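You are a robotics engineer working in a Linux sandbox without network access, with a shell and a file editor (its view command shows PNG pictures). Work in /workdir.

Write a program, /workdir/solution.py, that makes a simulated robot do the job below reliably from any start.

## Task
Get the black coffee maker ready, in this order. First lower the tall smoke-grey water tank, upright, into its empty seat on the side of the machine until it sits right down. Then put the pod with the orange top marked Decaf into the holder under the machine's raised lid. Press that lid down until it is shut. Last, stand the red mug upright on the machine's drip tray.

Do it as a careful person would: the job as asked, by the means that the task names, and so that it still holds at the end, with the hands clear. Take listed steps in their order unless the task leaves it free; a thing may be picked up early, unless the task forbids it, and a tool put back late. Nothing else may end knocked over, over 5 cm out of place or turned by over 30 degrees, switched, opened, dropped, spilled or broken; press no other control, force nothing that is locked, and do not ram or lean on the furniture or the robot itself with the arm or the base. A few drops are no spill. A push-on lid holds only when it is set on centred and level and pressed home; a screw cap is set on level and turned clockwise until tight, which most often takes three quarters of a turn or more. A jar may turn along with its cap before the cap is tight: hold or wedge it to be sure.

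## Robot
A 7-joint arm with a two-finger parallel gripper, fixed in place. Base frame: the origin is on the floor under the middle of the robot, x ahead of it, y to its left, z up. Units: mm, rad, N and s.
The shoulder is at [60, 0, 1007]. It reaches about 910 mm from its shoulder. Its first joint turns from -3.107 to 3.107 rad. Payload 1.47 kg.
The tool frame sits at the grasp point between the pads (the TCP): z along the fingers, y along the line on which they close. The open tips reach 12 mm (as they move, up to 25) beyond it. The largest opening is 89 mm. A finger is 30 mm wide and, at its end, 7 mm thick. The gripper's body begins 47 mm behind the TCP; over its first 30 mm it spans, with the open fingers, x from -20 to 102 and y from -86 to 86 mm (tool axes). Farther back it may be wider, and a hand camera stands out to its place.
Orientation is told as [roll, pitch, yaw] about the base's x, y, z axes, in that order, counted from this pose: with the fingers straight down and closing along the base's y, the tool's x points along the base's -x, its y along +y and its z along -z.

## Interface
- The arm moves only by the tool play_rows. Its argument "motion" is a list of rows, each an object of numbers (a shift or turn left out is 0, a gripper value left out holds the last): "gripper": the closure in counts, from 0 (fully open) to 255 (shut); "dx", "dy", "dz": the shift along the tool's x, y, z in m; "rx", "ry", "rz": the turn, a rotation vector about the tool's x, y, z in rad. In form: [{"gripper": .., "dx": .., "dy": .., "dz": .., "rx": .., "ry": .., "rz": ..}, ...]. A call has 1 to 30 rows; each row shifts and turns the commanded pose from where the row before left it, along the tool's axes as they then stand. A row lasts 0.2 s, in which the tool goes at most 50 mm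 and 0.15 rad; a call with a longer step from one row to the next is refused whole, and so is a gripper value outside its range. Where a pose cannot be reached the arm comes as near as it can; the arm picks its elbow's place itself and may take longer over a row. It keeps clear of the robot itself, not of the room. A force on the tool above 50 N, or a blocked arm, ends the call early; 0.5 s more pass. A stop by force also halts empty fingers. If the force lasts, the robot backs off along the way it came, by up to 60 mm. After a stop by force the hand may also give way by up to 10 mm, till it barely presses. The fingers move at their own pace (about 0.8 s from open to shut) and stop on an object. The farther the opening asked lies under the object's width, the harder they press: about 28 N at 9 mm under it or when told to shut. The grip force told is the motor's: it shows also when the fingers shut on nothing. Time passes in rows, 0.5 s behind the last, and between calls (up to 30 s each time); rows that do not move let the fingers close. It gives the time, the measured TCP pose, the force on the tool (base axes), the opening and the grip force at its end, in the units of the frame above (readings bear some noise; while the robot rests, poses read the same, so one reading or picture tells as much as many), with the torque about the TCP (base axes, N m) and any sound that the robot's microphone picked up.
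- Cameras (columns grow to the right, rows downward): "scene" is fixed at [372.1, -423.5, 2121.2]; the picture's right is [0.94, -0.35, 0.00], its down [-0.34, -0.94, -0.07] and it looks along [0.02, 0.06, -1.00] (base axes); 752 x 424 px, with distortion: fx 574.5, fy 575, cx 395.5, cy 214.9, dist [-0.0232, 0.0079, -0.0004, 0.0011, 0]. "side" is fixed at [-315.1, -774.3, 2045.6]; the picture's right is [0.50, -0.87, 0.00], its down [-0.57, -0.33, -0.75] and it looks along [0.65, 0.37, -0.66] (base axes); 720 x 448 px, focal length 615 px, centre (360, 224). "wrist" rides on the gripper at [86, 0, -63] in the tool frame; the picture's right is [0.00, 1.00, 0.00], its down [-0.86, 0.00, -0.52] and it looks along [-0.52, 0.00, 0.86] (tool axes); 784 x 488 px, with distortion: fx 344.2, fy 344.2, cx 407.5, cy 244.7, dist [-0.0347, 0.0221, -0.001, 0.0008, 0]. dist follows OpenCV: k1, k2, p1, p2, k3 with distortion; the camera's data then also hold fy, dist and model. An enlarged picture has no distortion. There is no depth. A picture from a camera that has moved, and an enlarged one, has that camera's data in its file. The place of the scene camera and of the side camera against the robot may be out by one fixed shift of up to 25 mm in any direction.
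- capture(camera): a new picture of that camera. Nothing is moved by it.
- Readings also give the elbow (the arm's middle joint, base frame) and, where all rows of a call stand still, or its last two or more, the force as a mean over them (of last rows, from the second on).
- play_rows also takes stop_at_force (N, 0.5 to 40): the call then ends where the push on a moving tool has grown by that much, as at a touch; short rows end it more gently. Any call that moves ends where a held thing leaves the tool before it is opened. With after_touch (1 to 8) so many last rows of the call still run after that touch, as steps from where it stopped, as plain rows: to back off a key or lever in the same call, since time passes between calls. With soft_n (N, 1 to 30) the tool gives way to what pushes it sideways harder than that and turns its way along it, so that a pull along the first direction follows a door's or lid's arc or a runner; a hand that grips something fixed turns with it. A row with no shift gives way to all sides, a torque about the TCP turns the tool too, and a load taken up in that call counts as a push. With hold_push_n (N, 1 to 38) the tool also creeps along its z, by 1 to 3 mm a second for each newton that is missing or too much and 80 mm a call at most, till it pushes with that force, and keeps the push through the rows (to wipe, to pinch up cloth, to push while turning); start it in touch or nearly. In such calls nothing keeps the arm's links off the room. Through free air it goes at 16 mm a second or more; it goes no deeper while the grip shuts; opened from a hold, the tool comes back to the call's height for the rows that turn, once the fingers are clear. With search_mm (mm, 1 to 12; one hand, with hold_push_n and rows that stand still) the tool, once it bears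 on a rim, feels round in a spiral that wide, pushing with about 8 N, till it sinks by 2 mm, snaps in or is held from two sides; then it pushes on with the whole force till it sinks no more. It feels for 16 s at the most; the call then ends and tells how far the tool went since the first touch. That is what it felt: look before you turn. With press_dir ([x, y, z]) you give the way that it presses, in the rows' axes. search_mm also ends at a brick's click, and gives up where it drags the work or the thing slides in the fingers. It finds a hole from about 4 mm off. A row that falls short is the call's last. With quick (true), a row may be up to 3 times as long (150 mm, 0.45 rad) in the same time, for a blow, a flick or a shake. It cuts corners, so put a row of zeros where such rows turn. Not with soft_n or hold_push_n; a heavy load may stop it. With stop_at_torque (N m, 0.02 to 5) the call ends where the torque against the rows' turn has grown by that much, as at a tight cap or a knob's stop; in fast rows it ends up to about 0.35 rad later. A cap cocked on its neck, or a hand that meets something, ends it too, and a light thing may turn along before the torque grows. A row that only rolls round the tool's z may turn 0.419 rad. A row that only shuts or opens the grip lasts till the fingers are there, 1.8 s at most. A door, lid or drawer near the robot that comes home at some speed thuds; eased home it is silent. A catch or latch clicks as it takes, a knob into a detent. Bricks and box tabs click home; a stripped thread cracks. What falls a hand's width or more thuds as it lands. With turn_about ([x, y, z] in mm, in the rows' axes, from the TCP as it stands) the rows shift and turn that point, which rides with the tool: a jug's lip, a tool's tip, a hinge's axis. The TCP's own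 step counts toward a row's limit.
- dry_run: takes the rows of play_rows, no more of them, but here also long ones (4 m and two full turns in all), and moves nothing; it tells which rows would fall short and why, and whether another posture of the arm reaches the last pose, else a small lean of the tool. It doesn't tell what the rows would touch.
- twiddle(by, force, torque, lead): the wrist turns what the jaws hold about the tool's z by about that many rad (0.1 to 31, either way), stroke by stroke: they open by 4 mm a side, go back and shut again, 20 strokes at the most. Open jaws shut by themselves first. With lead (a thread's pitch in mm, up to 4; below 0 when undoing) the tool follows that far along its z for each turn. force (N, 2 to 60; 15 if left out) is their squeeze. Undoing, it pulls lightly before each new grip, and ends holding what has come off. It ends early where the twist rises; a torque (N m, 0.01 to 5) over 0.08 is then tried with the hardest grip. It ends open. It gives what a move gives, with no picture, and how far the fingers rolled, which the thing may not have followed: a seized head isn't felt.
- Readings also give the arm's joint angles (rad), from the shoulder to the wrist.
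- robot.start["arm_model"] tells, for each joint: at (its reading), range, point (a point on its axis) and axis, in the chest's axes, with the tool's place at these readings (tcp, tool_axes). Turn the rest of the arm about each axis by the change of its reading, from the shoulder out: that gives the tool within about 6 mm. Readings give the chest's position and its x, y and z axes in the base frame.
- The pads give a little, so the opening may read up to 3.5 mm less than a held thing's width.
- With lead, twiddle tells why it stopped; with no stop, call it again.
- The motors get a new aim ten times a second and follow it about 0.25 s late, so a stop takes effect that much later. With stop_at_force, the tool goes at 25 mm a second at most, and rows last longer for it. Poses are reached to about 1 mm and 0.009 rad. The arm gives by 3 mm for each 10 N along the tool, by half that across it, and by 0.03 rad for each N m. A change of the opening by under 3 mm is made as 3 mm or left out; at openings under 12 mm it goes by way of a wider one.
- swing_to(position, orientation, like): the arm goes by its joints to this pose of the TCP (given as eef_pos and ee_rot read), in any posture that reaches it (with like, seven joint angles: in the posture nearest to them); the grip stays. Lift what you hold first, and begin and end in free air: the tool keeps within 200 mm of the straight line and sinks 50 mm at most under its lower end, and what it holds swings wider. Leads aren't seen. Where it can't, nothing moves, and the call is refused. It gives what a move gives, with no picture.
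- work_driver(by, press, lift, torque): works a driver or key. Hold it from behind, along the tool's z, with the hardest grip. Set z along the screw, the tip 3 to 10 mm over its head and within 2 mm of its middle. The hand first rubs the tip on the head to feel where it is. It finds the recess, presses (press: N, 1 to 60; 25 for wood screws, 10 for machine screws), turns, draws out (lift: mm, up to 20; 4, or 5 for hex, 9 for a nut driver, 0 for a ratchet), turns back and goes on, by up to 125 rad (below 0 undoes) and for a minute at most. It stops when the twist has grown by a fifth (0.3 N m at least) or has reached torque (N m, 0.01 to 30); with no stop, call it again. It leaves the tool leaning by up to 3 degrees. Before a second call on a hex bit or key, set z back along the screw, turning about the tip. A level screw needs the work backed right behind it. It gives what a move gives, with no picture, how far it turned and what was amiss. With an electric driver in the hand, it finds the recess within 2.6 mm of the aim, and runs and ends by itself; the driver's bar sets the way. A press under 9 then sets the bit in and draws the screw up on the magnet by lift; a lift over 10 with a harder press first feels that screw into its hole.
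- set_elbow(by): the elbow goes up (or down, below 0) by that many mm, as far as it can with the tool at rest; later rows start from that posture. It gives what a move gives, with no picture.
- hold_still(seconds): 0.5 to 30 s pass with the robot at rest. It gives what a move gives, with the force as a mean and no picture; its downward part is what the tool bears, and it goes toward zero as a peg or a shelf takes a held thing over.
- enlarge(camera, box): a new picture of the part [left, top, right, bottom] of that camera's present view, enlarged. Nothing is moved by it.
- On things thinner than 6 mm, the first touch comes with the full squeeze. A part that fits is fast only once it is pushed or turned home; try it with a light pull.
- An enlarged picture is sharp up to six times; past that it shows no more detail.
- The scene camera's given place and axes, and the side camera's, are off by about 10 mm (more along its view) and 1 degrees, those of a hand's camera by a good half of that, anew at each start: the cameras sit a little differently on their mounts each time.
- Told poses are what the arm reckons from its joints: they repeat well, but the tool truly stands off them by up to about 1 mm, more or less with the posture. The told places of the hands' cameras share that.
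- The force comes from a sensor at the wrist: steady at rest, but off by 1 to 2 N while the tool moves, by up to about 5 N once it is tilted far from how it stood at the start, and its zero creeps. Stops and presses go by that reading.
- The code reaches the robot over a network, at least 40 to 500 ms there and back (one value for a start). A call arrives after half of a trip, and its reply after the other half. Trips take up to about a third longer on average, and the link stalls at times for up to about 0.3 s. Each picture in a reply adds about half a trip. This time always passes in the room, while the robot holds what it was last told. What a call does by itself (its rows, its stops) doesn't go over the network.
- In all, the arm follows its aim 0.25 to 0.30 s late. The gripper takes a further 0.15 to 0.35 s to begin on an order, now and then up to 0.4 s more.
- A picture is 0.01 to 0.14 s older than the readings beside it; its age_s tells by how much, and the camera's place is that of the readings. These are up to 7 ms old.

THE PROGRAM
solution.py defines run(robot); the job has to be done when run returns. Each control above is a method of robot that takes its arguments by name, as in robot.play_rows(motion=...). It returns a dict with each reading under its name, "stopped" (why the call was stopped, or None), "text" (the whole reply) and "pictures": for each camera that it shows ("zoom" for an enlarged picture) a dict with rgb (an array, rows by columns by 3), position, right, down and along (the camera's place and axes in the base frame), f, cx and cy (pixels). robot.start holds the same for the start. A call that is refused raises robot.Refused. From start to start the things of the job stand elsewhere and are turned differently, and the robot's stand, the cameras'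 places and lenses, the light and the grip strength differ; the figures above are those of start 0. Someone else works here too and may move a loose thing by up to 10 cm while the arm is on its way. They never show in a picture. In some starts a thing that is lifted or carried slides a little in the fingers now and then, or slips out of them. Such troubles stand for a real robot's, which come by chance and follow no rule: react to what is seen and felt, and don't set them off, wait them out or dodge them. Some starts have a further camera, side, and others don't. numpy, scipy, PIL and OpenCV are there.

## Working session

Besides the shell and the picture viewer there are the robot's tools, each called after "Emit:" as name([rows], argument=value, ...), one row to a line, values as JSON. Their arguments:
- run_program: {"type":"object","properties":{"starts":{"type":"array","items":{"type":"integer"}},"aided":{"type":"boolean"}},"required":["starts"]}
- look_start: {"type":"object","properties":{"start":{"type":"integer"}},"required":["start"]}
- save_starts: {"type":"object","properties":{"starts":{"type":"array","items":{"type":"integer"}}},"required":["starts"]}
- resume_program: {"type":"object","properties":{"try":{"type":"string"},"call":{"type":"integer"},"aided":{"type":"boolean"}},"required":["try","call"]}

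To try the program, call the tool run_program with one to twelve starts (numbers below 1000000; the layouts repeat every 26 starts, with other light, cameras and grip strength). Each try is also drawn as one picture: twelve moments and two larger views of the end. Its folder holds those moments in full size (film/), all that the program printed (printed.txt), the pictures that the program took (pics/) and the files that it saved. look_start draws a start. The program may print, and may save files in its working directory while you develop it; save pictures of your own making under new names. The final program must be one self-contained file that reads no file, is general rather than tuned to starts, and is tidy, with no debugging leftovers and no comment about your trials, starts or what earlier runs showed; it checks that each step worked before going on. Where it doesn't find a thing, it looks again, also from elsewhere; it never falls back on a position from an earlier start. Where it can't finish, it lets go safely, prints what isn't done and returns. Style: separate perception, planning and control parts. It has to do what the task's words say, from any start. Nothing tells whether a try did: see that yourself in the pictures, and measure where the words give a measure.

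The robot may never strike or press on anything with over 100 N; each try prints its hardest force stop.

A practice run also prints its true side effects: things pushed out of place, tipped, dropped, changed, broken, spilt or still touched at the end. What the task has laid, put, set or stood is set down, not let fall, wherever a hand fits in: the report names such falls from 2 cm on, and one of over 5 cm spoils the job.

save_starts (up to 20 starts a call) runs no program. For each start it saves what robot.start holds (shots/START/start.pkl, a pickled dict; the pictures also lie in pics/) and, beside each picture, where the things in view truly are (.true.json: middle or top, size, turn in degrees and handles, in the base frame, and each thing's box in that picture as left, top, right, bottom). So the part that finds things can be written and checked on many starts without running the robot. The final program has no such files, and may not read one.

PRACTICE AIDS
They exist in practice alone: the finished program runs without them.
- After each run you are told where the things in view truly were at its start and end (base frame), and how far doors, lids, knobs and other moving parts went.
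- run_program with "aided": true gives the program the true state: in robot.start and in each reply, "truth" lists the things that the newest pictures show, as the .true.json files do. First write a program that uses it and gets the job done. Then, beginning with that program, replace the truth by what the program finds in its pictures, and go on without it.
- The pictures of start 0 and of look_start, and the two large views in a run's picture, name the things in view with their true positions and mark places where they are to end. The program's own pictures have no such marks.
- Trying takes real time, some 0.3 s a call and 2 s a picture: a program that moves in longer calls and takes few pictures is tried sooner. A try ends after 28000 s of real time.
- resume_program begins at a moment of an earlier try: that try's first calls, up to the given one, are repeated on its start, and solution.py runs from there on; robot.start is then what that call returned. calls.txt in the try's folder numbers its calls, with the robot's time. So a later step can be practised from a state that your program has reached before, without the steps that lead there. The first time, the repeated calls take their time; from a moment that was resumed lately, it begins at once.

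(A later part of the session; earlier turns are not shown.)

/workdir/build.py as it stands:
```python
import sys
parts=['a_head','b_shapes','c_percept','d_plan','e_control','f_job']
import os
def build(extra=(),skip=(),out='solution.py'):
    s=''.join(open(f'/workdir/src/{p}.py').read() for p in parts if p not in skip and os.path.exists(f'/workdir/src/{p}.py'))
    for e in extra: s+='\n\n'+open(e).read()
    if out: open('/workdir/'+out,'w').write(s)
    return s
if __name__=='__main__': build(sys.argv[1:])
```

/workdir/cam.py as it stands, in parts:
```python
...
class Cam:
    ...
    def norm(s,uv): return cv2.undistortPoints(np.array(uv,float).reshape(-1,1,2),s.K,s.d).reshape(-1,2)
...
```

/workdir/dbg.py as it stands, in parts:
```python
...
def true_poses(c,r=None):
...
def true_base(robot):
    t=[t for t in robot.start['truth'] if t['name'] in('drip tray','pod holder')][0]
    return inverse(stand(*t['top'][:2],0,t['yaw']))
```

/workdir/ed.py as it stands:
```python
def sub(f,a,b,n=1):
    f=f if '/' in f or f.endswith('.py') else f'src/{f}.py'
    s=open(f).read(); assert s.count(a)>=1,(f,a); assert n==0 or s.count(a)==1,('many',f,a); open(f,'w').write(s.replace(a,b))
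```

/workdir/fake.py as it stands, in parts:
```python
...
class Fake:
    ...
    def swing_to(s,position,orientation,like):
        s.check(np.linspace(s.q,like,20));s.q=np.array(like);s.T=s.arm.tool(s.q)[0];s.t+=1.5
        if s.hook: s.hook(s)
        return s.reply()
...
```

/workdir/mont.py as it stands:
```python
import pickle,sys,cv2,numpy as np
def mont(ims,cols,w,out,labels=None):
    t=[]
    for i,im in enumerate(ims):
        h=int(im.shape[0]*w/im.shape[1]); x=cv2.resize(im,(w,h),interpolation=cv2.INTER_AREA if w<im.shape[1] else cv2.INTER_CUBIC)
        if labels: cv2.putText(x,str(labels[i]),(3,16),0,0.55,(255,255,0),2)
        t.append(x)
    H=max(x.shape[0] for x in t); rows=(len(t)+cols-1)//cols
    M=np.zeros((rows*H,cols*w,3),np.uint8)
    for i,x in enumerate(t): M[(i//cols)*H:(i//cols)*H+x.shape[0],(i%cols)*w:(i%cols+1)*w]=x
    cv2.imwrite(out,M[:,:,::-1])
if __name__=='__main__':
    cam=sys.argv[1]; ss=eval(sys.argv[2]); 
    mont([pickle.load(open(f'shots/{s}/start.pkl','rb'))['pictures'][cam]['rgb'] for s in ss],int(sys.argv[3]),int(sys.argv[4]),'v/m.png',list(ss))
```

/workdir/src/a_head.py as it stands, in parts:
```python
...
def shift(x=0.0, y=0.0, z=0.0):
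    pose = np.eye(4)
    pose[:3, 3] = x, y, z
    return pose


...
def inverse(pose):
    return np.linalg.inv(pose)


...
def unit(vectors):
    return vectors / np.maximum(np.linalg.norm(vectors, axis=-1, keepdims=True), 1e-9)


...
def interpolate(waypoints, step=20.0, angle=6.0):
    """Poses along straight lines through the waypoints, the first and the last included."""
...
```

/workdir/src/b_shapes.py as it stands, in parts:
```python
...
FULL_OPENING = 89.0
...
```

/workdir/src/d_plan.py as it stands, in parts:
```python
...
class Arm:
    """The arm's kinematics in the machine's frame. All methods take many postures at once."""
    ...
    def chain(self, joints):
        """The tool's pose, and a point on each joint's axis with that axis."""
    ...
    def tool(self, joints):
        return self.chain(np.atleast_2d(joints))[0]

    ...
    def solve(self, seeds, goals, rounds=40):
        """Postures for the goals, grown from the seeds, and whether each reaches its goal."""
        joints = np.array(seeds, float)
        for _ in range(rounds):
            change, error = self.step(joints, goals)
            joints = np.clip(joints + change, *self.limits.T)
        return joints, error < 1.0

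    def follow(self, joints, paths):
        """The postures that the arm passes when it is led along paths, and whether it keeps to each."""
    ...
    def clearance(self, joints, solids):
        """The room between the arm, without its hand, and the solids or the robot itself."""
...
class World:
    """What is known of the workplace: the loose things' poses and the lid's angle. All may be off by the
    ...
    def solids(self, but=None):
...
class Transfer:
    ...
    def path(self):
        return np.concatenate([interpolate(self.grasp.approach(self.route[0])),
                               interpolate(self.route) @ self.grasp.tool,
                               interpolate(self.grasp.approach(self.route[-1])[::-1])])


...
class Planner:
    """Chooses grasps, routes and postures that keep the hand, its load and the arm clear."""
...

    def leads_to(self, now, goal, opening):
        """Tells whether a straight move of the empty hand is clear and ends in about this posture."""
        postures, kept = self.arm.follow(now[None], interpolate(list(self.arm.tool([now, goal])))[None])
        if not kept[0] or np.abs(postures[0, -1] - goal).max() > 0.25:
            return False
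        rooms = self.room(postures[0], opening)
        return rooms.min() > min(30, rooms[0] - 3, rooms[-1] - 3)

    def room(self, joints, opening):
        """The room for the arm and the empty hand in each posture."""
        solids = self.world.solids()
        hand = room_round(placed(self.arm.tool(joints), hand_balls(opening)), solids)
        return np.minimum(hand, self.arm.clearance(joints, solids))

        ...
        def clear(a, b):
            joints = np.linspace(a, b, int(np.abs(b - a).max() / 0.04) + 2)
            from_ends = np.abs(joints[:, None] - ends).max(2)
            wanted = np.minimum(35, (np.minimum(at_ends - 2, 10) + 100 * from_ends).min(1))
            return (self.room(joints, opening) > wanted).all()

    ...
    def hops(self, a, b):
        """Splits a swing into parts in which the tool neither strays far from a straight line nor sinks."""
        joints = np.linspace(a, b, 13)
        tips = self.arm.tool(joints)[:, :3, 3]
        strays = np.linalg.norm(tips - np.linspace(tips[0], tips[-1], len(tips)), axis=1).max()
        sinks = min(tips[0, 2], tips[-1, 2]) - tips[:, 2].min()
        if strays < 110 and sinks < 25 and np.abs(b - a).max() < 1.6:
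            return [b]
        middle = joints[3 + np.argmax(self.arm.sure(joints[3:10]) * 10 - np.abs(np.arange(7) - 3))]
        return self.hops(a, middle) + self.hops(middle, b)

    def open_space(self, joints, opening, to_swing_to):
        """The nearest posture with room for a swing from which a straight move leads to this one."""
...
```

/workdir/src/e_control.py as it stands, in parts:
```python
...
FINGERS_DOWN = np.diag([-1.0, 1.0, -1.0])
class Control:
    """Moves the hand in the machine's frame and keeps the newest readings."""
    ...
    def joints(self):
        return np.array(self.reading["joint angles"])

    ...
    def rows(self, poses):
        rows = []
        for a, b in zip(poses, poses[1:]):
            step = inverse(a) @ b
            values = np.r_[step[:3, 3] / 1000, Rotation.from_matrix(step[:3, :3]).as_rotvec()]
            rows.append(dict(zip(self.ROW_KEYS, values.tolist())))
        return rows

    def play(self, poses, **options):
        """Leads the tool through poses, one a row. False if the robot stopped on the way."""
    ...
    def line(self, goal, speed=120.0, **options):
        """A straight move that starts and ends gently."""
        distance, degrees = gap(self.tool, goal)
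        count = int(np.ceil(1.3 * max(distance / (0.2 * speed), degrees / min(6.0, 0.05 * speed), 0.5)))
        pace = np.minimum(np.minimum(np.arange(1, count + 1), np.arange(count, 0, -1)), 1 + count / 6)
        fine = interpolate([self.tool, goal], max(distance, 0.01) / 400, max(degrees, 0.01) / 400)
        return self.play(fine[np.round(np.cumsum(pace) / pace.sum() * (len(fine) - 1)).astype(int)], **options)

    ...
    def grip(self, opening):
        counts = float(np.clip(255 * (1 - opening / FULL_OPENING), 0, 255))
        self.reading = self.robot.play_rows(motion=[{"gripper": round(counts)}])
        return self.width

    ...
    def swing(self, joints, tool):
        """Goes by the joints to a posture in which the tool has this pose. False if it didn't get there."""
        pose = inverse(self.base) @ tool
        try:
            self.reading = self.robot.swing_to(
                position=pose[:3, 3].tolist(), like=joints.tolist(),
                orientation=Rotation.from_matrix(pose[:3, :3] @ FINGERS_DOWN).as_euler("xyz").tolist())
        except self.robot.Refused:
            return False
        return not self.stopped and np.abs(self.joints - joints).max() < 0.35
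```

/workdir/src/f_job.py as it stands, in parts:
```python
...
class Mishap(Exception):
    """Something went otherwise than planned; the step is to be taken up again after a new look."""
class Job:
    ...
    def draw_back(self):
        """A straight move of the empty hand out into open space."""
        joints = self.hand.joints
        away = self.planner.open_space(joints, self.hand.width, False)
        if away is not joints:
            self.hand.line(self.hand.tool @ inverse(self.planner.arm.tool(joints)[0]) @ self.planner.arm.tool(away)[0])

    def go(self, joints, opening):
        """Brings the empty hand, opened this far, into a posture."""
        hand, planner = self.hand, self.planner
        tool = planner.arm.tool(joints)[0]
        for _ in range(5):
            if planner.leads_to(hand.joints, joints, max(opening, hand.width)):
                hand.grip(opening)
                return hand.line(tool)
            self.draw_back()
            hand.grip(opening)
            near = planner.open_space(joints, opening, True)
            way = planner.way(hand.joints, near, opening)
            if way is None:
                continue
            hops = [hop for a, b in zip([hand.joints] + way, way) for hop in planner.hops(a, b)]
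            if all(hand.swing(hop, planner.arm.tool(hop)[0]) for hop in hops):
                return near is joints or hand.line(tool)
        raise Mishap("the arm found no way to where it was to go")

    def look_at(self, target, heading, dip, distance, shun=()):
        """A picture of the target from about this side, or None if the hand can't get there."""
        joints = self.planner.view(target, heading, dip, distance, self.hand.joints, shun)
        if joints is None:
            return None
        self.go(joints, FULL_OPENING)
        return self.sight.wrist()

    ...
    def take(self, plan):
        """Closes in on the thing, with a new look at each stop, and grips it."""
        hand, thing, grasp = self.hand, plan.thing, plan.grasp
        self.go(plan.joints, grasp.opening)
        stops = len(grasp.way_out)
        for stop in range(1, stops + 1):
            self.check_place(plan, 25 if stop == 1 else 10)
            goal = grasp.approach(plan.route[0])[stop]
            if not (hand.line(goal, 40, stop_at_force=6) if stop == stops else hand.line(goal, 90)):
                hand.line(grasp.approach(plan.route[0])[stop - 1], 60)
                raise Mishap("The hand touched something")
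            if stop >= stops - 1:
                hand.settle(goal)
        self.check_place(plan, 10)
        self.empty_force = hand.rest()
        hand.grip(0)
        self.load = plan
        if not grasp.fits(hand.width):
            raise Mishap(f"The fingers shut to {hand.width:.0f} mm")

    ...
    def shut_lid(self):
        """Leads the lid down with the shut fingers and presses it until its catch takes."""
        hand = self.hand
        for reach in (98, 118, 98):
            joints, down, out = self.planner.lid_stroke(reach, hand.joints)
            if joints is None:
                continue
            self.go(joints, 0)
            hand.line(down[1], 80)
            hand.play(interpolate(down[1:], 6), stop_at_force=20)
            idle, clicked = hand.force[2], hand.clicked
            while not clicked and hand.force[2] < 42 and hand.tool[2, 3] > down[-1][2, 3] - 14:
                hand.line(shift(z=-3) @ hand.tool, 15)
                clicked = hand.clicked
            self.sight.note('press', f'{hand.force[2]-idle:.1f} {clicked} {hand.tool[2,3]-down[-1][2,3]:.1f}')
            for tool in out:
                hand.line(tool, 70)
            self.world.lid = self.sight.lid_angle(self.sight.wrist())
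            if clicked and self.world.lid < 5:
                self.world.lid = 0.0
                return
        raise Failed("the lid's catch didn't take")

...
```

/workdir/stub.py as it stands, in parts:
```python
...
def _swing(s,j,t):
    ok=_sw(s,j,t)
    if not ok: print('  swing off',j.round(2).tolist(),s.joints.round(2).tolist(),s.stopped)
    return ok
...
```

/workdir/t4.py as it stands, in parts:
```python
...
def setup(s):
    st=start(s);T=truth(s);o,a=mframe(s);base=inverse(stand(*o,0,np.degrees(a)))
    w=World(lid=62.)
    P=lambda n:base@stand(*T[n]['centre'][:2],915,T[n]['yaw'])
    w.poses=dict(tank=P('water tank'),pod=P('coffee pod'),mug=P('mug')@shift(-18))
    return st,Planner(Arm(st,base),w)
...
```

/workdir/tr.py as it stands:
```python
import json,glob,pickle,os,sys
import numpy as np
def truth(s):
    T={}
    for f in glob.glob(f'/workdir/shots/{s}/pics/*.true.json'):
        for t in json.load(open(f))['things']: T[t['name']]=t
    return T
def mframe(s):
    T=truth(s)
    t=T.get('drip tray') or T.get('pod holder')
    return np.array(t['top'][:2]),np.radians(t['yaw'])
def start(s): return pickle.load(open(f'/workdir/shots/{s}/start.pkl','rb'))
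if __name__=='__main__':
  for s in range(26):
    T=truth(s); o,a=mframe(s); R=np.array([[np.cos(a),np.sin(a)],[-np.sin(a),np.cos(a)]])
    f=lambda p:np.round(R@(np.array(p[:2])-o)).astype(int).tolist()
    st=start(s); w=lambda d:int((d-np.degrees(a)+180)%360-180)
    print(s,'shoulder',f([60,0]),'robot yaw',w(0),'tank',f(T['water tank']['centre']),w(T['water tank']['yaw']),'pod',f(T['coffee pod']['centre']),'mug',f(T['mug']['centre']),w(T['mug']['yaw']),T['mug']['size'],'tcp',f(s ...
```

```bash
cd /workdir && cat runs/017_start30/calls.txt | cut -c1-260; cat e2.py; ls runs; cat > /tmp/a.py <<'E'
import sys;sys.path.insert(0,'/workdir')
from t4 import *
st,pl=setup(30);arm=pl.arm
for q in ([1.68, -0.52, -1.53, 1.29, 0.7, 1.66, -1.32],[1.06, -0.62, -0.46, 1.64, -0.29, 2.05, -2.6],st['joint angles']):
    T,P,A=arm.chain(np.array([q]));P=P[0]-arm.shoulder;print(q,T[0,:3,3],'elbow',P[3],'wrist',P[5],'n',unit(np.cross(P[5],P[3])),arm.clearance(np.array([q]),[]))
print(st['arm_model']['range'])
E
python3 /tmp/a.py
```

```text
1 0.2 s capture
2 2.1 s play_rows
3 3.2 s play_rows
4 4.7 s play_rows
5 6.1 s play_rows
6 7.6 s play_rows
7 9.1 s play_rows
def run(robot):
    c=Control(robot);c.base=true_base(robot);w=World();T=true_poses(c,robot.start);w.poses={k:T[k] for k in('tank','pod','mug')}
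    pl=Planner(Arm(robot.start,c.base),w)
    def go(P,op=89):
        cost,q=pl.postures_for([P[None]],w.solids(),c.joints)[0];goto(c,pl,q,op);c.settle(P)
    def look(pt,h,d,dist): return shift(*pt)@aim(h,d)@shift(z=-dist)@inverse(CAMERA_MOUNT)
    M=w.poses['mug'];y=yaw_of(M);print(M[:3,3],y)
    # side view of the handle
    go(shift(*apply(M,(30,0,0)))@shift(z=40)@aim(38,10)@shift(z=-150));snap(c,tag='side');snap(c,tag='side',box=[270,100,570,340])
    go(look(apply(M,(20,0,60)),y+180-30,60,240));snap(c,tag='top');snap(c,tag='top',box=[280,130,540,360])
    def trial(g,name,dx=0):
        M=true_poses(c)['mug'];w.poses['mug']=M
        ap=g.approach(M);c.grip(g.opening);go(ap[0],g.opening)
        for p in ap[1:]: c.line(p,80,stop_at_force=5)
        print(name);show(c,"mug");c.grip(0);info(c,'gripped');show(c,'mug');snap(c,tag=name)
        c.line(shift(z=15)@p);c.rest();info(c,'lifted');show(c,'mug')
        c.line(shift(-40,0,15)@p);c.line(shift(40,0,15)@p,200);c.line(shift(z=15)@p,200);robot.hold_still(seconds=5);show(c,'mug');snap(c,tag=name+' lifted')
        c.line(shift(z=-3)@p,20,stop_at_force=3);show(c,'mug');c.grip(g.opening)
        for p in ap[-2::-1]: c.line(p,80)
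        show(c,'mug')
    G=list(mug_grasps(True))
    trial([g for g in G if g.kind=='handle'][0],'handle10')
    trial([g for g in G if g.kind=='handle'][2],'handle30')
    h=150;trial(Grasp('h',shift(HANDLE_REACH-5,0,60)@aim(h,15)@shift(z=6-tip_reach(11)),np.array([backwards(h,35,10),backwards(h,75,35)]),50,11),'oblique')
    h=150;trial(Grasp('b',shift(z=82)@aim(h,45)@shift(z=-2),np.array([backwards(h,40,45),backwards(h,75,65)]),89,82),'body45')
    trial(Grasp('r',turn("z",50)@shift(MUG_RADIUS-2,0,MUG_HEIGHT-4)@aim(90,45)@shift(z=12-tip_reach(4)),np.array([backwards(140,0,35),backwards(140,35,70)]),30,4),'rim45')
003_start18
004_start14
004_start8
005_start21
006_start21
007_start21
008_start21
009_start1
010_start1
011_start1
012_start1
013_start16
014_start16
015_start16
016_start26
016_start28
016_start30
016_start32
016_start43
016_start49
017_start30
[1.68, -0.52, -1.53, 1.29, 0.7, 1.66, -1.32] [ -16.   -302.37 1350.43] elbow [  67.75 -137.13  255.42] wrist [ 381.25 -176.47  408.69] n [ 0.14 -0.86 -0.5 ] [80.]
[1.06, -0.62, -0.46, 1.64, -0.29, 2.05, -2.6] [-206.14 -332.82 1250.58] elbow [ -44.2  -126.53  265.85] wrist [198.69  -8.23 490.19] n [ 0.61 -0.75 -0.26] [68.65]
[1.056, -0.663, -0.457, 1.737, -0.304, 1.997, -2.585] [-204.72 -331.76 1229.49] elbow [ -50.37 -136.08  259.97] wrist [200.38  -6.99 469.21] n [ 0.61 -0.74 -0.27] [71.07]
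[[-3.05433, 3.05433], [-2.02458, 2.05949], [-3.05433, 3.05433], [-0.05236, 3.15905], [-3.05433, 3.05433], [-1.65806, 3.10669], [-3.05433, 3.05433]]
```

```bash
cd /workdir && cat >> stub.py <<'E'
_run=run
class _R:
    def __init__(s,r): s._r=r
    def __getattr__(s,k):
        f=getattr(s._r,k)
        if k in('start','Refused'): return f
        def g(**kw):
            try: return f(**kw)
            except s._r.Refused as e: print('  REFUSED',k,str(e)[:300],{a:np.round(b,2).tolist() for a,b in kw.items() if a in('position','orientation')});raise
        return g
def run(robot): _run(_R(robot))
E
python3 build.py dbg.py stub.py; cat e_goto.py
```

```text
def goto(c,pl,q,opening):
    for attempt in range(3):
        w=pl.way(c.joints,q,opening);ok=True
        for b in w:
            a=c.joints;n=int(np.abs(b-a).max()/.8)+1
            for x in np.linspace(a,b,n+1)[1:]:
                ok=c.swing(x,pl.arm.tool(x)[0])
                if not ok: print('swing off',x.round(2).tolist(),c.joints.round(2).tolist(),c.stopped);break
            if not ok: break
        if ok: return
```

Emit:
run_program(starts=[30], aided=true)

```text
start 30: the program ran to its end; ended at 10 s after 12 calls; force stops 0; side effects: none; picture: runs/018_start30/film.png
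truly, at the start (base frame, mm): water tank middle [420.0, 290.0, 1040.0], turned 0.0 degrees; water tank seat top [412.0, 522.0, 935.0], turned 0.0 degrees; coffee pod middle [550.0, 204.0, 936.0], turned -71.0 degrees; pod holder top [530.0, 365.0, 1130.0], turned 0.0 degrees; pod lid middle [530.0, 387.0, 1240.0], turned to 61.9 degrees (shut 0.0, open 75.0); mug middle [931.0, 227.0, 963.0], turned 168.0 degrees; drip tray top [530.0, 365.0, 935.0], turned 0.0 degrees
truly, at the end (base frame, mm): water tank middle [420.0, 290.0, 1040.0], turned 0.0 degrees; water tank seat top [412.0, 522.0, 935.0], turned 0.0 degrees; coffee pod middle [550.0, 204.0, 936.0], turned -71.0 degrees; pod holder top [530.0, 365.0, 1130.0], turned 0.0 degrees; pod lid middle [530.0, 387.0, 1240.0], turned to 61.9 degrees (shut 0.0, open 75.0); mug middle [931.0, 227.0, 963.0], turned 168.0 degrees; drip tray top [530.0, 365.0, 935.0], turned 0.0 degrees
truly, parts that move: pod lid turns from 0 (shut) to 75 (open) degrees: 61.9 at the start, 61.9 to 61.9 on the way, 61.9 at the end
  REFUSED swing_to it found no way there; nothing moved {'position': [515.0, 62.8, 1350.08], 'orientation': [0.0, 1.23, -1.57]}
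  swing off [1.68, -0.52, -1.53, 1.29, 0.7, 1.66, -1.32] [1.06, -0.62, -0.46, 1.65, -0.29, 2.05, -2.6] None
  REFUSED swing_to it found no way there; nothing moved {'position': [515.0, 62.8, 1350.08], 'orientation': [0.0, 1.23, -1.57]}
  swing off [1.68, -0.52, -1.53, 1.29, 0.7, 1.66, -1.32] [1.06, -0.62, -0.46, 1.65, -0.29, 2.05, -2.6] None
  REFUSED swing_to it found no way there; nothing moved {'position': [515.0, 62.8, 1350.08], 'orientation': [0.0, 1.23, -1.57]}
  swing off [1.68, -0.52, -1.53, 1.29, 0.7, 1.66, -1.32] [1.06, -0.62, -0.46, 1.65, -0.29, 2.05, -2.6] None
  REFUSED swing_to it found no way there; nothing moved {'position': [515.0, 62.8, 1350.08], 'orientation': [0.0, 1.23, -1.57]}
  swing off [1.68, -0.52, -1.53, 1.29, 0.7, 1.66, -1.32] [1.06, -0.62, -0.46, 1.65, -0.29, 2.05, -2.6] None
  REFUSED swing_to it found no way there; nothing moved {'position': [515.0, 62.8, 1350.08], 'orientation': [0.0, 1.23, -1.57]}
  swing off [1.68, -0.52, -1.53, 1.29, 0.7, 1.66, -1.32] [1.06, -0.62, -0.46, 1.65, -0.29, 2.05, -2.6] None
Stopped: the arm found no way to where it was to go. Not done: the tank is not in its seat; the pod is not in the holder; the lid is not shut; the mug is not on the drip tray.
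```

```bash
cd /workdir && cat > e3.py <<'E'
def run(robot):
    c=Control(robot);c.base=true_base(robot);w=World();T=true_poses(c,robot.start);w.poses={k:T[k] for k in('tank','pod','mug')}
    pl=Planner(Arm(robot.start,c.base),w);arm=pl.arm
    a=c.joints;b=np.array([1.68, -0.52, -1.53, 1.29, 0.7, 1.66, -1.32])
    def sw(q,like=True):
        pose=inverse(c.base)@arm.tool(q)[0];kw=dict(like=q.tolist()) if like else {}
        try: c.reading=robot.swing_to(position=pose[:3,3].tolist(),orientation=Rotation.from_matrix(pose[:3,:3]@FINGERS_DOWN).as_euler("xyz").tolist(),**kw);print('  ok',q.round(2).tolist(),c.joints.round(2).tolist());return True
        except robot.Refused as e: print('  refused',q.round(2).tolist(),like);return False
    r=robot.dry_run(motion=c.rows([c.tool,arm.tool(b)[0]]));print(r['text'][:400])
    for f in (1,.85,.7,.5,.25):
        print(f)
        if sw(a+f*(b-a)):
            if sw(b): pass
            if not sw(a): sw((a+c.joints)/2);sw(a)
    if sw(b,False): sw(a)
    c.play(arm.tool(np.linspace(c.joints,b,25))[1:]);print(c.joints.round(2).tolist(),c.stopped)
    sw(b);sw(a)
E
python3 build.py dbg.py e3.py
```

```text
(no output)
```

Emit:
run_program(starts=[30], aided=true)

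```text
start 30: the program ran to its end; ended at 46 s after 21 calls; force stops 0; side effects: none; picture: runs/019_start30/film.png
truly, at the start (base frame, mm): water tank middle [420.0, 290.0, 1040.0], turned 0.0 degrees; water tank seat top [412.0, 522.0, 935.0], turned 0.0 degrees; coffee pod middle [550.0, 204.0, 936.0], turned -71.0 degrees; pod holder top [530.0, 365.0, 1130.0], turned 0.0 degrees; pod lid middle [530.0, 387.0, 1240.0], turned to 61.9 degrees (shut 0.0, open 75.0); mug middle [931.0, 227.0, 963.0], turned 168.0 degrees; drip tray top [530.0, 365.0, 935.0], turned 0.0 degrees
truly, at the end (base frame, mm): water tank middle [420.0, 290.0, 1040.0], turned 0.0 degrees; water tank seat top [412.0, 522.0, 935.0], turned 0.0 degrees; coffee pod middle [550.0, 204.0, 936.0], turned -71.0 degrees; pod holder top [530.0, 365.0, 1130.0], turned 0.0 degrees; pod lid middle [530.0, 387.0, 1240.0], turned to 61.9 degrees (shut 0.0, open 75.0); mug middle [931.0, 227.0, 963.0], turned 168.0 degrees; drip tray top [530.0, 365.0, 935.0], turned 0.0 degrees
truly, parts that move: pod lid turns from 0 (shut) to 75 (open) degrees: 61.9 at the start, 61.9 to 61.9 on the way, 61.9 at the end; small cup button slides from 0 (shut) to 2 (open) mm: -0 at the start, -0 to -0 on the way, -0 at the end; large cup button slides from 0 (shut) to 2 (open) mm: -0 at the start, -0 to -0 on the way, -0 at the end
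every row is in reach
1
  ok [1.68, -0.52, -1.53, 1.29, 0.7, 1.66, -1.32] [1.68, -0.44, -1.63, 1.28, 0.8, 1.71, -1.37]
  ok [1.68, -0.52, -1.53, 1.29, 0.7, 1.66, -1.32] [1.68, -0.48, -1.57, 1.29, 0.75, 1.68, -1.34]
  ok [1.06, -0.66, -0.46, 1.74, -0.3, 2.0, -2.58] [1.04, -0.66, -0.45, 1.74, -0.3, 1.99, -2.59]
0.85
  ok [1.59, -0.54, -1.37, 1.36, 0.55, 1.71, -1.51] [1.55, -0.44, -1.44, 1.35, 0.66, 1.76, -1.57]
  ok [1.68, -0.52, -1.53, 1.29, 0.7, 1.66, -1.32] [1.69, -0.52, -1.55, 1.28, 0.71, 1.67, -1.32]
  ok [1.06, -0.66, -0.46, 1.74, -0.3, 2.0, -2.58] [1.04, -0.66, -0.45, 1.74, -0.3, 2.0, -2.59]
0.7
  ok [1.49, -0.56, -1.21, 1.42, 0.4, 1.76, -1.7] [1.42, -0.46, -1.25, 1.42, 0.5, 1.81, -1.78]
  ok [1.68, -0.52, -1.53, 1.29, 0.7, 1.66, -1.32] [1.68, -0.45, -1.62, 1.28, 0.78, 1.7, -1.36]
  ok [1.06, -0.66, -0.46, 1.74, -0.3, 2.0, -2.58] [1.06, -0.67, -0.46, 1.74, -0.31, 2.0, -2.58]
0.5
  ok [1.37, -0.59, -0.99, 1.51, 0.2, 1.83, -1.95] [1.37, -0.59, -1.0, 1.51, 0.2, 1.83, -1.96]
  ok [1.68, -0.52, -1.53, 1.29, 0.7, 1.66, -1.32] [1.69, -0.44, -1.63, 1.27, 0.79, 1.72, -1.36]
  ok [1.06, -0.66, -0.46, 1.74, -0.3, 2.0, -2.58] [1.04, -0.66, -0.45, 1.74, -0.3, 1.99, -2.59]
0.25
  ok [1.21, -0.63, -0.73, 1.63, -0.05, 1.91, -2.27] [1.2, -0.62, -0.72, 1.63, -0.04, 1.91, -2.28]
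  ok [1.68, -0.52, -1.53, 1.29, 0.7, 1.66, -1.32] [1.68, -0.44, -1.63, 1.28, 0.79, 1.71, -1.37]
  ok [1.06, -0.66, -0.46, 1.74, -0.3, 2.0, -2.58] [1.04, -0.66, -0.45, 1.74, -0.3, 2.0, -2.59]
  ok [1.68, -0.52, -1.53, 1.29, 0.7, 1.66, -1.32] [-0.48, 0.14, 0.06, 1.24, 1.27, 2.03, -1.52]
  ok [1.06, -0.66, -0.46, 1.74, -0.3, 2.0, -2.58] [1.04, -0.66, -0.45, 1.74, -0.3, 2.0, -2.59]
[1.71, -0.36, -1.74, 1.27, 0.89, 1.77, -1.4] None
  ok [1.68, -0.52, -1.53, 1.29, 0.7, 1.66, -1.32] [1.68, -0.44, -1.63, 1.28, 0.8, 1.71, -1.36]
  ok [1.06, -0.66, -0.46, 1.74, -0.3, 2.0, -2.58] [1.04, -0.66, -0.45, 1.74, -0.3, 1.99, -2.59]
```

```bash
cd /workdir && cat > e3.py <<'E'
def run(robot):
    c=Control(robot);c.base=true_base(robot);w=World();T=true_poses(c,robot.start);w.poses={k:T[k] for k in('tank','pod','mug')}
    pl=Planner(Arm(robot.start,c.base),w);arm=pl.arm
    a=c.joints;b=np.array([1.68, -0.52, -1.53, 1.29, 0.7, 1.66, -1.32]);A=c.tool
    def sw(q,like=True,**o):
        pose=inverse(c.base)@arm.tool(q)[0];kw=dict(like=q.tolist()) if like else {}
        kw=dict(kw,position=pose[:3,3].tolist(),orientation=Rotation.from_matrix(pose[:3,:3]@FINGERS_DOWN).as_euler("xyz").tolist());kw.update(o)
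        try: c.reading=robot.swing_to(**kw);print('  ok',q.round(2).tolist(),c.joints.round(2).tolist());return True
        except robot.Refused as e: print('  refused',q.round(2).tolist(),like);return False
    print('exact');sw(b,position=[515.0, 62.8, 1350.08],orientation=[0.0, 1.23, -1.57]) and sw(a)
    print('grip');c.grip(89);sw(b) and sw(a)
    for up in (10,20,40,80):
        print('up',up);c.line(shift(z=up)@A);h=c.joints
        for f in (1,.7,.4,.15):
            if sw(h+f*(b-h)): break
        sw(a)
E
python3 build.py dbg.py e3.py
```

```text
(no output)
```

Emit:
run_program(starts=[30], aided=true)

```text
start 30: the program ran to its end; ended at 36 s after 21 calls; force stops 0; side effects: none; picture: runs/020_start30/film.png
truly, at the start (base frame, mm): water tank middle [420.0, 290.0, 1040.0], turned 0.0 degrees; water tank seat top [412.0, 522.0, 935.0], turned 0.0 degrees; coffee pod middle [550.0, 204.0, 936.0], turned -71.0 degrees; pod holder top [530.0, 365.0, 1130.0], turned 0.0 degrees; pod lid middle [530.0, 387.0, 1240.0], turned to 61.9 degrees (shut 0.0, open 75.0); mug middle [931.0, 227.0, 963.0], turned 168.0 degrees; drip tray top [530.0, 365.0, 935.0], turned 0.0 degrees
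truly, at the end (base frame, mm): water tank middle [420.0, 290.0, 1040.0], turned 0.0 degrees; water tank seat top [412.0, 522.0, 935.0], turned 0.0 degrees; coffee pod middle [550.0, 204.0, 936.0], turned -71.0 degrees; pod holder top [530.0, 365.0, 1130.0], turned 0.0 degrees; pod lid middle [530.0, 387.0, 1240.0], turned to 61.9 degrees (shut 0.0, open 75.0); mug middle [931.0, 227.0, 963.0], turned 168.0 degrees; drip tray top [530.0, 365.0, 935.0], turned 0.0 degrees
truly, parts that move: pod lid turns from 0 (shut) to 75 (open) degrees: 61.9 at the start, 61.9 to 61.9 on the way, 61.9 at the end; small cup button slides from 0 (shut) to 2 (open) mm: -0 at the start, -0 to -0 on the way, -0 at the end
exact
  ok [1.68, -0.52, -1.53, 1.29, 0.7, 1.66, -1.32] [1.7, -0.45, -1.63, 1.27, 0.79, 1.71, -1.36]
  ok [1.06, -0.66, -0.46, 1.74, -0.3, 2.0, -2.58] [1.05, -0.66, -0.45, 1.74, -0.3, 2.0, -2.59]
grip
  ok [1.68, -0.52, -1.53, 1.29, 0.7, 1.66, -1.32] [1.69, -0.44, -1.63, 1.28, 0.79, 1.71, -1.36]
  ok [1.06, -0.66, -0.46, 1.74, -0.3, 2.0, -2.58] [1.04, -0.66, -0.45, 1.74, -0.3, 1.99, -2.59]
up 10
  ok [1.68, -0.52, -1.53, 1.29, 0.7, 1.66, -1.32] [0.41, 0.25, -1.07, 1.23, 1.52, 2.21, -1.55]
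  ok [1.06, -0.66, -0.46, 1.74, -0.3, 2.0, -2.58] [1.04, -0.66, -0.45, 1.74, -0.3, 2.0, -2.59]
up 20
  refused [1.68, -0.52, -1.53, 1.29, 0.7, 1.66, -1.32] True
  ok [1.49, -0.55, -1.21, 1.4, 0.4, 1.77, -1.71] [1.46, -0.47, -1.26, 1.38, 0.49, 1.82, -1.76]
  ok [1.06, -0.66, -0.46, 1.74, -0.3, 2.0, -2.58] [1.04, -0.66, -0.45, 1.74, -0.3, 2.0, -2.59]
up 40
  refused [1.68, -0.52, -1.53, 1.29, 0.7, 1.66, -1.32] True
  ok [1.49, -0.54, -1.21, 1.37, 0.41, 1.79, -1.71] [0.91, -0.04, -1.21, 1.3, 0.92, 2.09, -2.03]
  ok [1.06, -0.66, -0.46, 1.74, -0.3, 2.0, -2.58] [1.03, -0.66, -0.45, 1.74, -0.3, 1.99, -2.6]
up 80
  refused [1.68, -0.52, -1.53, 1.29, 0.7, 1.66, -1.32] True
  refused [1.5, -0.5, -1.22, 1.3, 0.41, 1.82, -1.73] True
  ok [1.31, -0.47, -0.91, 1.3, 0.13, 1.99, -2.14] [1.31, -0.47, -0.92, 1.3, 0.14, 2.0, -2.14]
  ok [1.06, -0.66, -0.46, 1.74, -0.3, 2.0, -2.58] [1.04, -0.66, -0.45, 1.74, -0.3, 1.99, -2.6]
```

View /workdir/runs/020_start30/film.png

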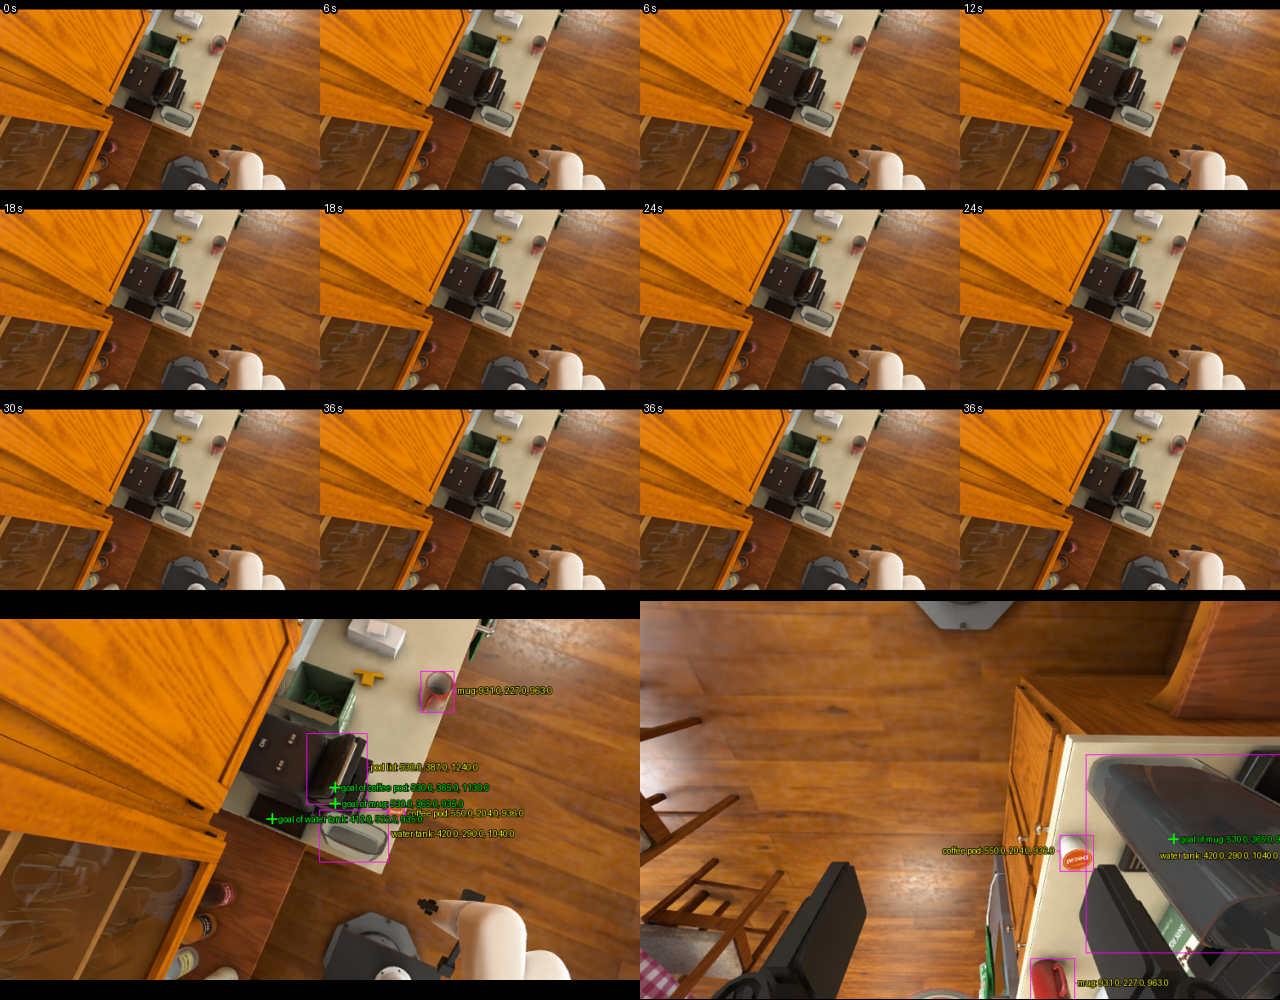

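```bash
cd /workdir && cat > /tmp/a.py <<'E'
import sys;sys.path.insert(0,'/workdir')
from t4 import *
st,pl=setup(30);arm=pl.arm
a=np.array(st['joint angles']);b=np.array([1.68, -0.52, -1.53, 1.29, 0.7, 1.66, -1.32]);A=arm.tool(a)[0]
for up in (0,10,20,40,80):
    h=arm.follow(a[None],interpolate([A,shift(z=up+.01)@A])[None])[0][0,-1]
    for f in (1,.7,.4):
        g=h+f*(b-h);Q=np.linspace(h,g,30);T,P,_=arm.chain(Q);t=T[:,:3,3]
        # one-shot IK from the present posture
        q,ok=arm.solve(h[None],arm.tool(g),rounds=60)
        print(up,f,'sink',round(min(t[0,2],t[-1,2])-t[:,2].min()),'stray',round(np.linalg.norm(t-np.linspace(t[0],t[-1],30),axis=1).max()),'wristz',P[:,5,2].max().round(),'clear',arm.clearance(Q,[]).min().round(),'ik',q[0],ok[0])
E
python3 /tmp/a.py
```

```text
0 1 sink 0 stray 40 wristz 1476.0 clear 71.0 ik [ 0.43  0.26 -1.12  1.23  1.55  2.22 -1.55] True
0 0.7 sink 0 stray 21 wristz 1476.0 clear 71.0 ik [ 1.14 -0.14 -1.33  1.37  0.82  2.   -1.99] True
0 0.4 sink 0 stray 7 wristz 1476.0 clear 71.0 ik [ 1.02 -0.44 -0.81  1.55  0.26  1.9  -2.25] True
10 1 sink 0 stray 39 wristz 1486.0 clear 70.0 ik [ 0.43  0.26 -1.11  1.23  1.54  2.22 -1.55] True
10 0.7 sink 0 stray 21 wristz 1486.0 clear 70.0 ik [ 1.14 -0.13 -1.33  1.36  0.83  2.01 -1.99] True
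10 0.4 sink 0 stray 7 wristz 1486.0 clear 70.0 ik [ 1.02 -0.43 -0.81  1.52  0.27  1.92 -2.26] True
20 1 sink 0 stray 39 wristz 1496.0 clear 69.0 ik [ 0.42  0.26 -1.1   1.23  1.54  2.22 -1.55] True
20 0.7 sink 0 stray 20 wristz 1496.0 clear 69.0 ik [ 1.13 -0.12 -1.33  1.34  0.84  2.02 -2.  ] True
20 0.4 sink 0 stray 7 wristz 1496.0 clear 69.0 ik [ 1.02 -0.42 -0.82  1.49  0.27  1.93 -2.26] True
40 1 sink 1 stray 38 wristz 1516.0 clear 66.0 ik [ 0.41  0.25 -1.07  1.23  1.53  2.21 -1.55] True
40 0.7 sink 1 stray 19 wristz 1516.0 clear 66.0 ik [ 1.13 -0.11 -1.35  1.31  0.85  2.04 -2.  ] True
40 0.4 sink 1 stray 6 wristz 1516.0 clear 66.0 ik [ 1.02 -0.39 -0.82  1.43  0.28  1.96 -2.27] True
80 1 sink 3 stray 34 wristz 1556.0 clear 61.0 ik [ 0.32  0.22 -0.94  1.23  1.48  2.18 -1.55] True
80 0.7 sink 3 stray 16 wristz 1556.0 clear 61.0 ik [ 1.14 -0.06 -1.41  1.24  0.89  2.09 -2.02] True
80 0.4 sink 3 stray 5 wristz 1556.0 clear 61.0 ik [ 1.02 -0.33 -0.84  1.29  0.29  2.03 -2.29] True
```

```bash
cd /workdir && python3 - <<'E'
import pickle
from mont import mont
ims=[pickle.load(open(f'shots/{s}/start.pkl','rb'))['pictures']['side']['rgb'] for s in (30,4,0,17)]
mont(ims,2,720,'v/m.png',[30,4,0,17])
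print(pickle.load(open(f'shots/30/start.pkl','rb'))['pictures']['side']['position'])
E
```

```text
[  614.7 -1312.2  1517.4]
```

View /workdir/v/m.png

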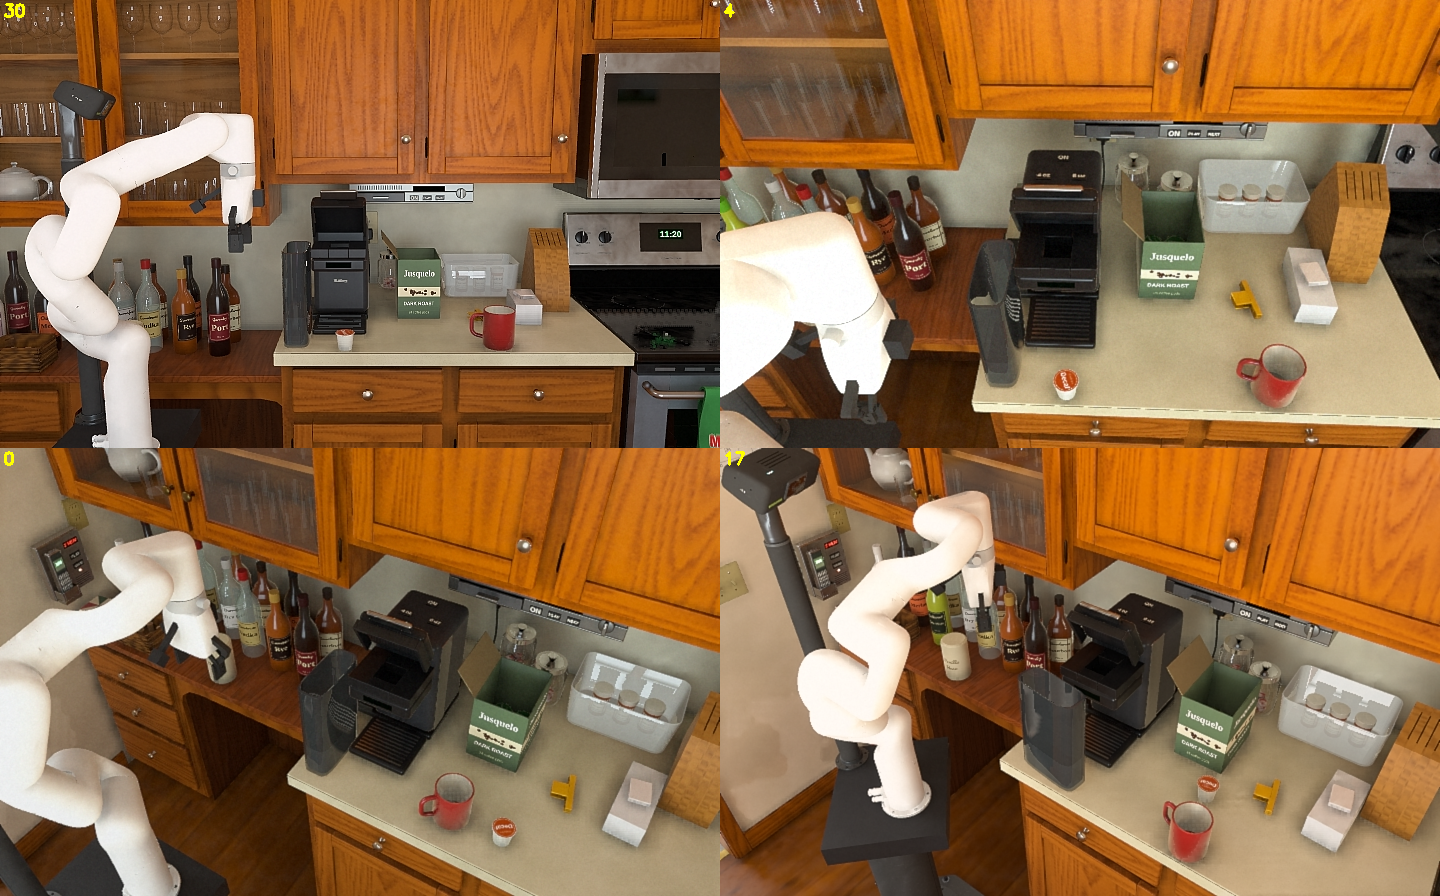

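```bash
cd /workdir && python3 - <<'E'
from ed import sub
sub('d_plan','''    def leads_to(self, now, goal, opening):
        """Tells whether a straight move of the empty hand is clear and ends in about this posture."""
        postures, kept = self.arm.follow(now[None], interpolate(list(self.arm.tool([now, goal])))[None])
        if not kept[0] or np.abs(postures[0, -1] - goal).max() > 0.25:
            return False
        rooms = self.room(postures[0], opening)
        return rooms.min() > min(30, rooms[0] - 3, rooms[-1] - 3)
''','''    def straight(self, now, tool, opening):
        """The posture in which a straight move of the empty hand ends, or None if that move isn't clear."""
        postures, kept = self.arm.follow(now[None], interpolate([self.arm.tool(now)[0], tool])[None])
        rooms = self.room(postures[0], opening)
        wanted = min(25, rooms[0] - 5, max(rooms[-1], self.LEAST_ROOM + 5) - 5)
        return postures[0, -1] if kept[0] and rooms.min() > wanted else None

    def can_follow(self, joints, path):
        postures, kept = self.arm.follow(joints[None], path[None])
        return kept[0] and self.arm.clearance(postures[0], self.world.solids()).min() > 12
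''')
sub('d_plan',"np.abs(b - a).max() < 1.6:","np.abs(b - a).max() < 0.9:")
sub('f_job',open('src/f_job.py').read().split("    def go(self")[1].split("    def look_at")[0],''', joints, opening, path):
        """Brings the empty hand, opened this far, to the beginning of a path, if it can in this posture."""
        hand, planner = self.hand, self.planner
        for attempt in range(7):
            end = planner.straight(hand.joints, path[0], max(opening, hand.width))
            if end is not None and (np.abs(end - joints).max() < 0.25 or attempt and planner.can_follow(end, path)):
                hand.grip(opening)
                if hand.line(path[0]):
                    return
            self.draw_back()
            hand.grip(opening)
            way = planner.way(hand.joints, planner.open_space(joints, opening, True), opening) or []
            for hop in [hop for a, b in zip([hand.joints] + way, way) for hop in planner.hops(a, b)]:
                tool = planner.arm.tool(hop)[0]
                if not hand.swing(hop, tool) and planner.straight(hand.joints, tool, opening) is not None:
                    hand.line(tool)
                if np.abs(hand.joints - hop).max() > 0.35:
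                    break
        raise Mishap("The arm found no way to where it was to go")

''')
sub('f_job',"self.go(joints, FULL_OPENING)","self.go(joints, FULL_OPENING, self.planner.arm.tool(joints))")
sub('f_job',"self.go(plan.joints, grasp.opening)","self.go(plan.joints, grasp.opening, plan.path())")
sub('f_job',"self.go(joints, 0)","self.go(joints, 0, interpolate(down + out))")
sub('e_control','''in which the tool has this pose. False if it didn't get there."""''','''in which the tool has this pose. False if that is refused."""''')
sub('e_control','''        return not self.stopped and np.abs(self.joints - joints).max() < 0.35''','''        return True''')
sub('stub.py',"    if not ok: print('  swing off'","    if not ok or np.abs(s.joints-j).max()>.35 or s.stopped: print('  swing off'")
E
python3 build.py dbg.py stub.py; export OMP_NUM_THREADS=1; python3 fake.py "[4,17,0,23]" | grep "^[0-9]\|Stop\|again"
```

```text
4 (5.9, 'palm t67 body lid62 w36 [-151.  147. 1181.]') 160
17 (5.8, 'palm t60 lid lid62 w36 [ -42. -102. 1201.]') 181
0 (5.9, 'palm t93 body lid62 w36 [-151.  147. 1181.]') 145
23 (5.9, 'palm t58 body lid62 w36 [-150.  147. 1181.]') 173
```

Emit:
run_program(starts=[30], aided=true)

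```text
start 30: the program ran to its end; ended at 267 s after 184 calls; force stops 0; side effects: none; picture: runs/021_start30/film.png
truly, at the start (base frame, mm): water tank middle [420.0, 290.0, 1040.0], turned 0.0 degrees; water tank seat top [412.0, 522.0, 935.0], turned 0.0 degrees; coffee pod middle [550.0, 204.0, 936.0], turned -71.0 degrees; pod holder top [530.0, 365.0, 1130.0], turned 0.0 degrees; pod lid middle [530.0, 387.0, 1240.0], turned to 61.9 degrees (shut 0.0, open 75.0); mug middle [931.0, 227.0, 963.0], turned 168.0 degrees; drip tray top [530.0, 365.0, 935.0], turned 0.0 degrees
truly, at the end (base frame, mm): water tank middle [412.0, 521.0, 1060.0], turned -1.0 degrees; coffee pod middle [529.0, 365.0, 1151.0], turned -60.0 degrees; pod lid middle [530.0, 361.0, 1189.0], turned to -0.0 degrees (shut 0.0, open 75.0); mug middle [521.0, 345.0, 983.0], turned -120.0 degrees; drip tray top [530.0, 365.0, 935.0], turned 0.0 degrees; pod coffee maker middle [490.0, 455.0, 1062.0], turned 0.0 degrees; small cup button middle [495.0, 505.0, 1212.0], slid to -0.0 (shut 0.0, open 2.0); large cup button middle [565.0, 505.0, 1212.0], slid to -0.0 (shut 0.0, open 2.0); coffee maker power button middle [530.0, 565.0, 1212.0], slid to -0.0 (shut 0.0, open 2.0); coffee drawer middle [608.0, 447.0, 779.0], slid to 0.0 (shut 0.0, open 444.0)
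truly, parts that move: pod lid turns from 0 (shut) to 75 (open) degrees: 61.9 at the start, -0 to 61.9 on the way, -0 at the end; small cup button slides from 0 (shut) to 2 (open) mm: -0 at the start, -0 to -0 on the way, -0 at the end; large cup button slides from 0 (shut) to 2 (open) mm: -0 at the start, -0 to -0 on the way, -0 at the end; coffee maker power button slides from 0 (shut) to 2 (open) mm: -0 at the start, -0 to -0 on the way, -0 at the end; disc tray slides from 0 (shut) to 135 (open) mm: 0 at the start, 0 to 0 on the way, 0 at the end; radio power button slides from 0 (shut) to 2 (open) mm: -0 at the start, -0 to -0 on the way, -0 at the end; left dish cabinet door turns from 0 (shut) to 100 (open) degrees: 0 at the start, 0 to 0 on the way, 0 at the end; coffee drawer slides from 0 (shut) to 444 (open) mm: 0 at the start, 0 to 0 on the way, 0 at the end
tank:wall c7 h90 d40 [-110.  -75.  915.]
  t82.3 tank off by [-0.9 -1.2 -6.4] 1 tool [-152.2   58.6 1288.7]
pod:top c8 h79 d18 [  20.  -161.   914.5]
press 26.9 True -8.1
mug:*bar c14 h18 d25 [ 418.6 -141.7  915. ]
mug:handle c5 h46 d30 [  88.5 -136.1  915. ]
The coffee maker is ready.
```

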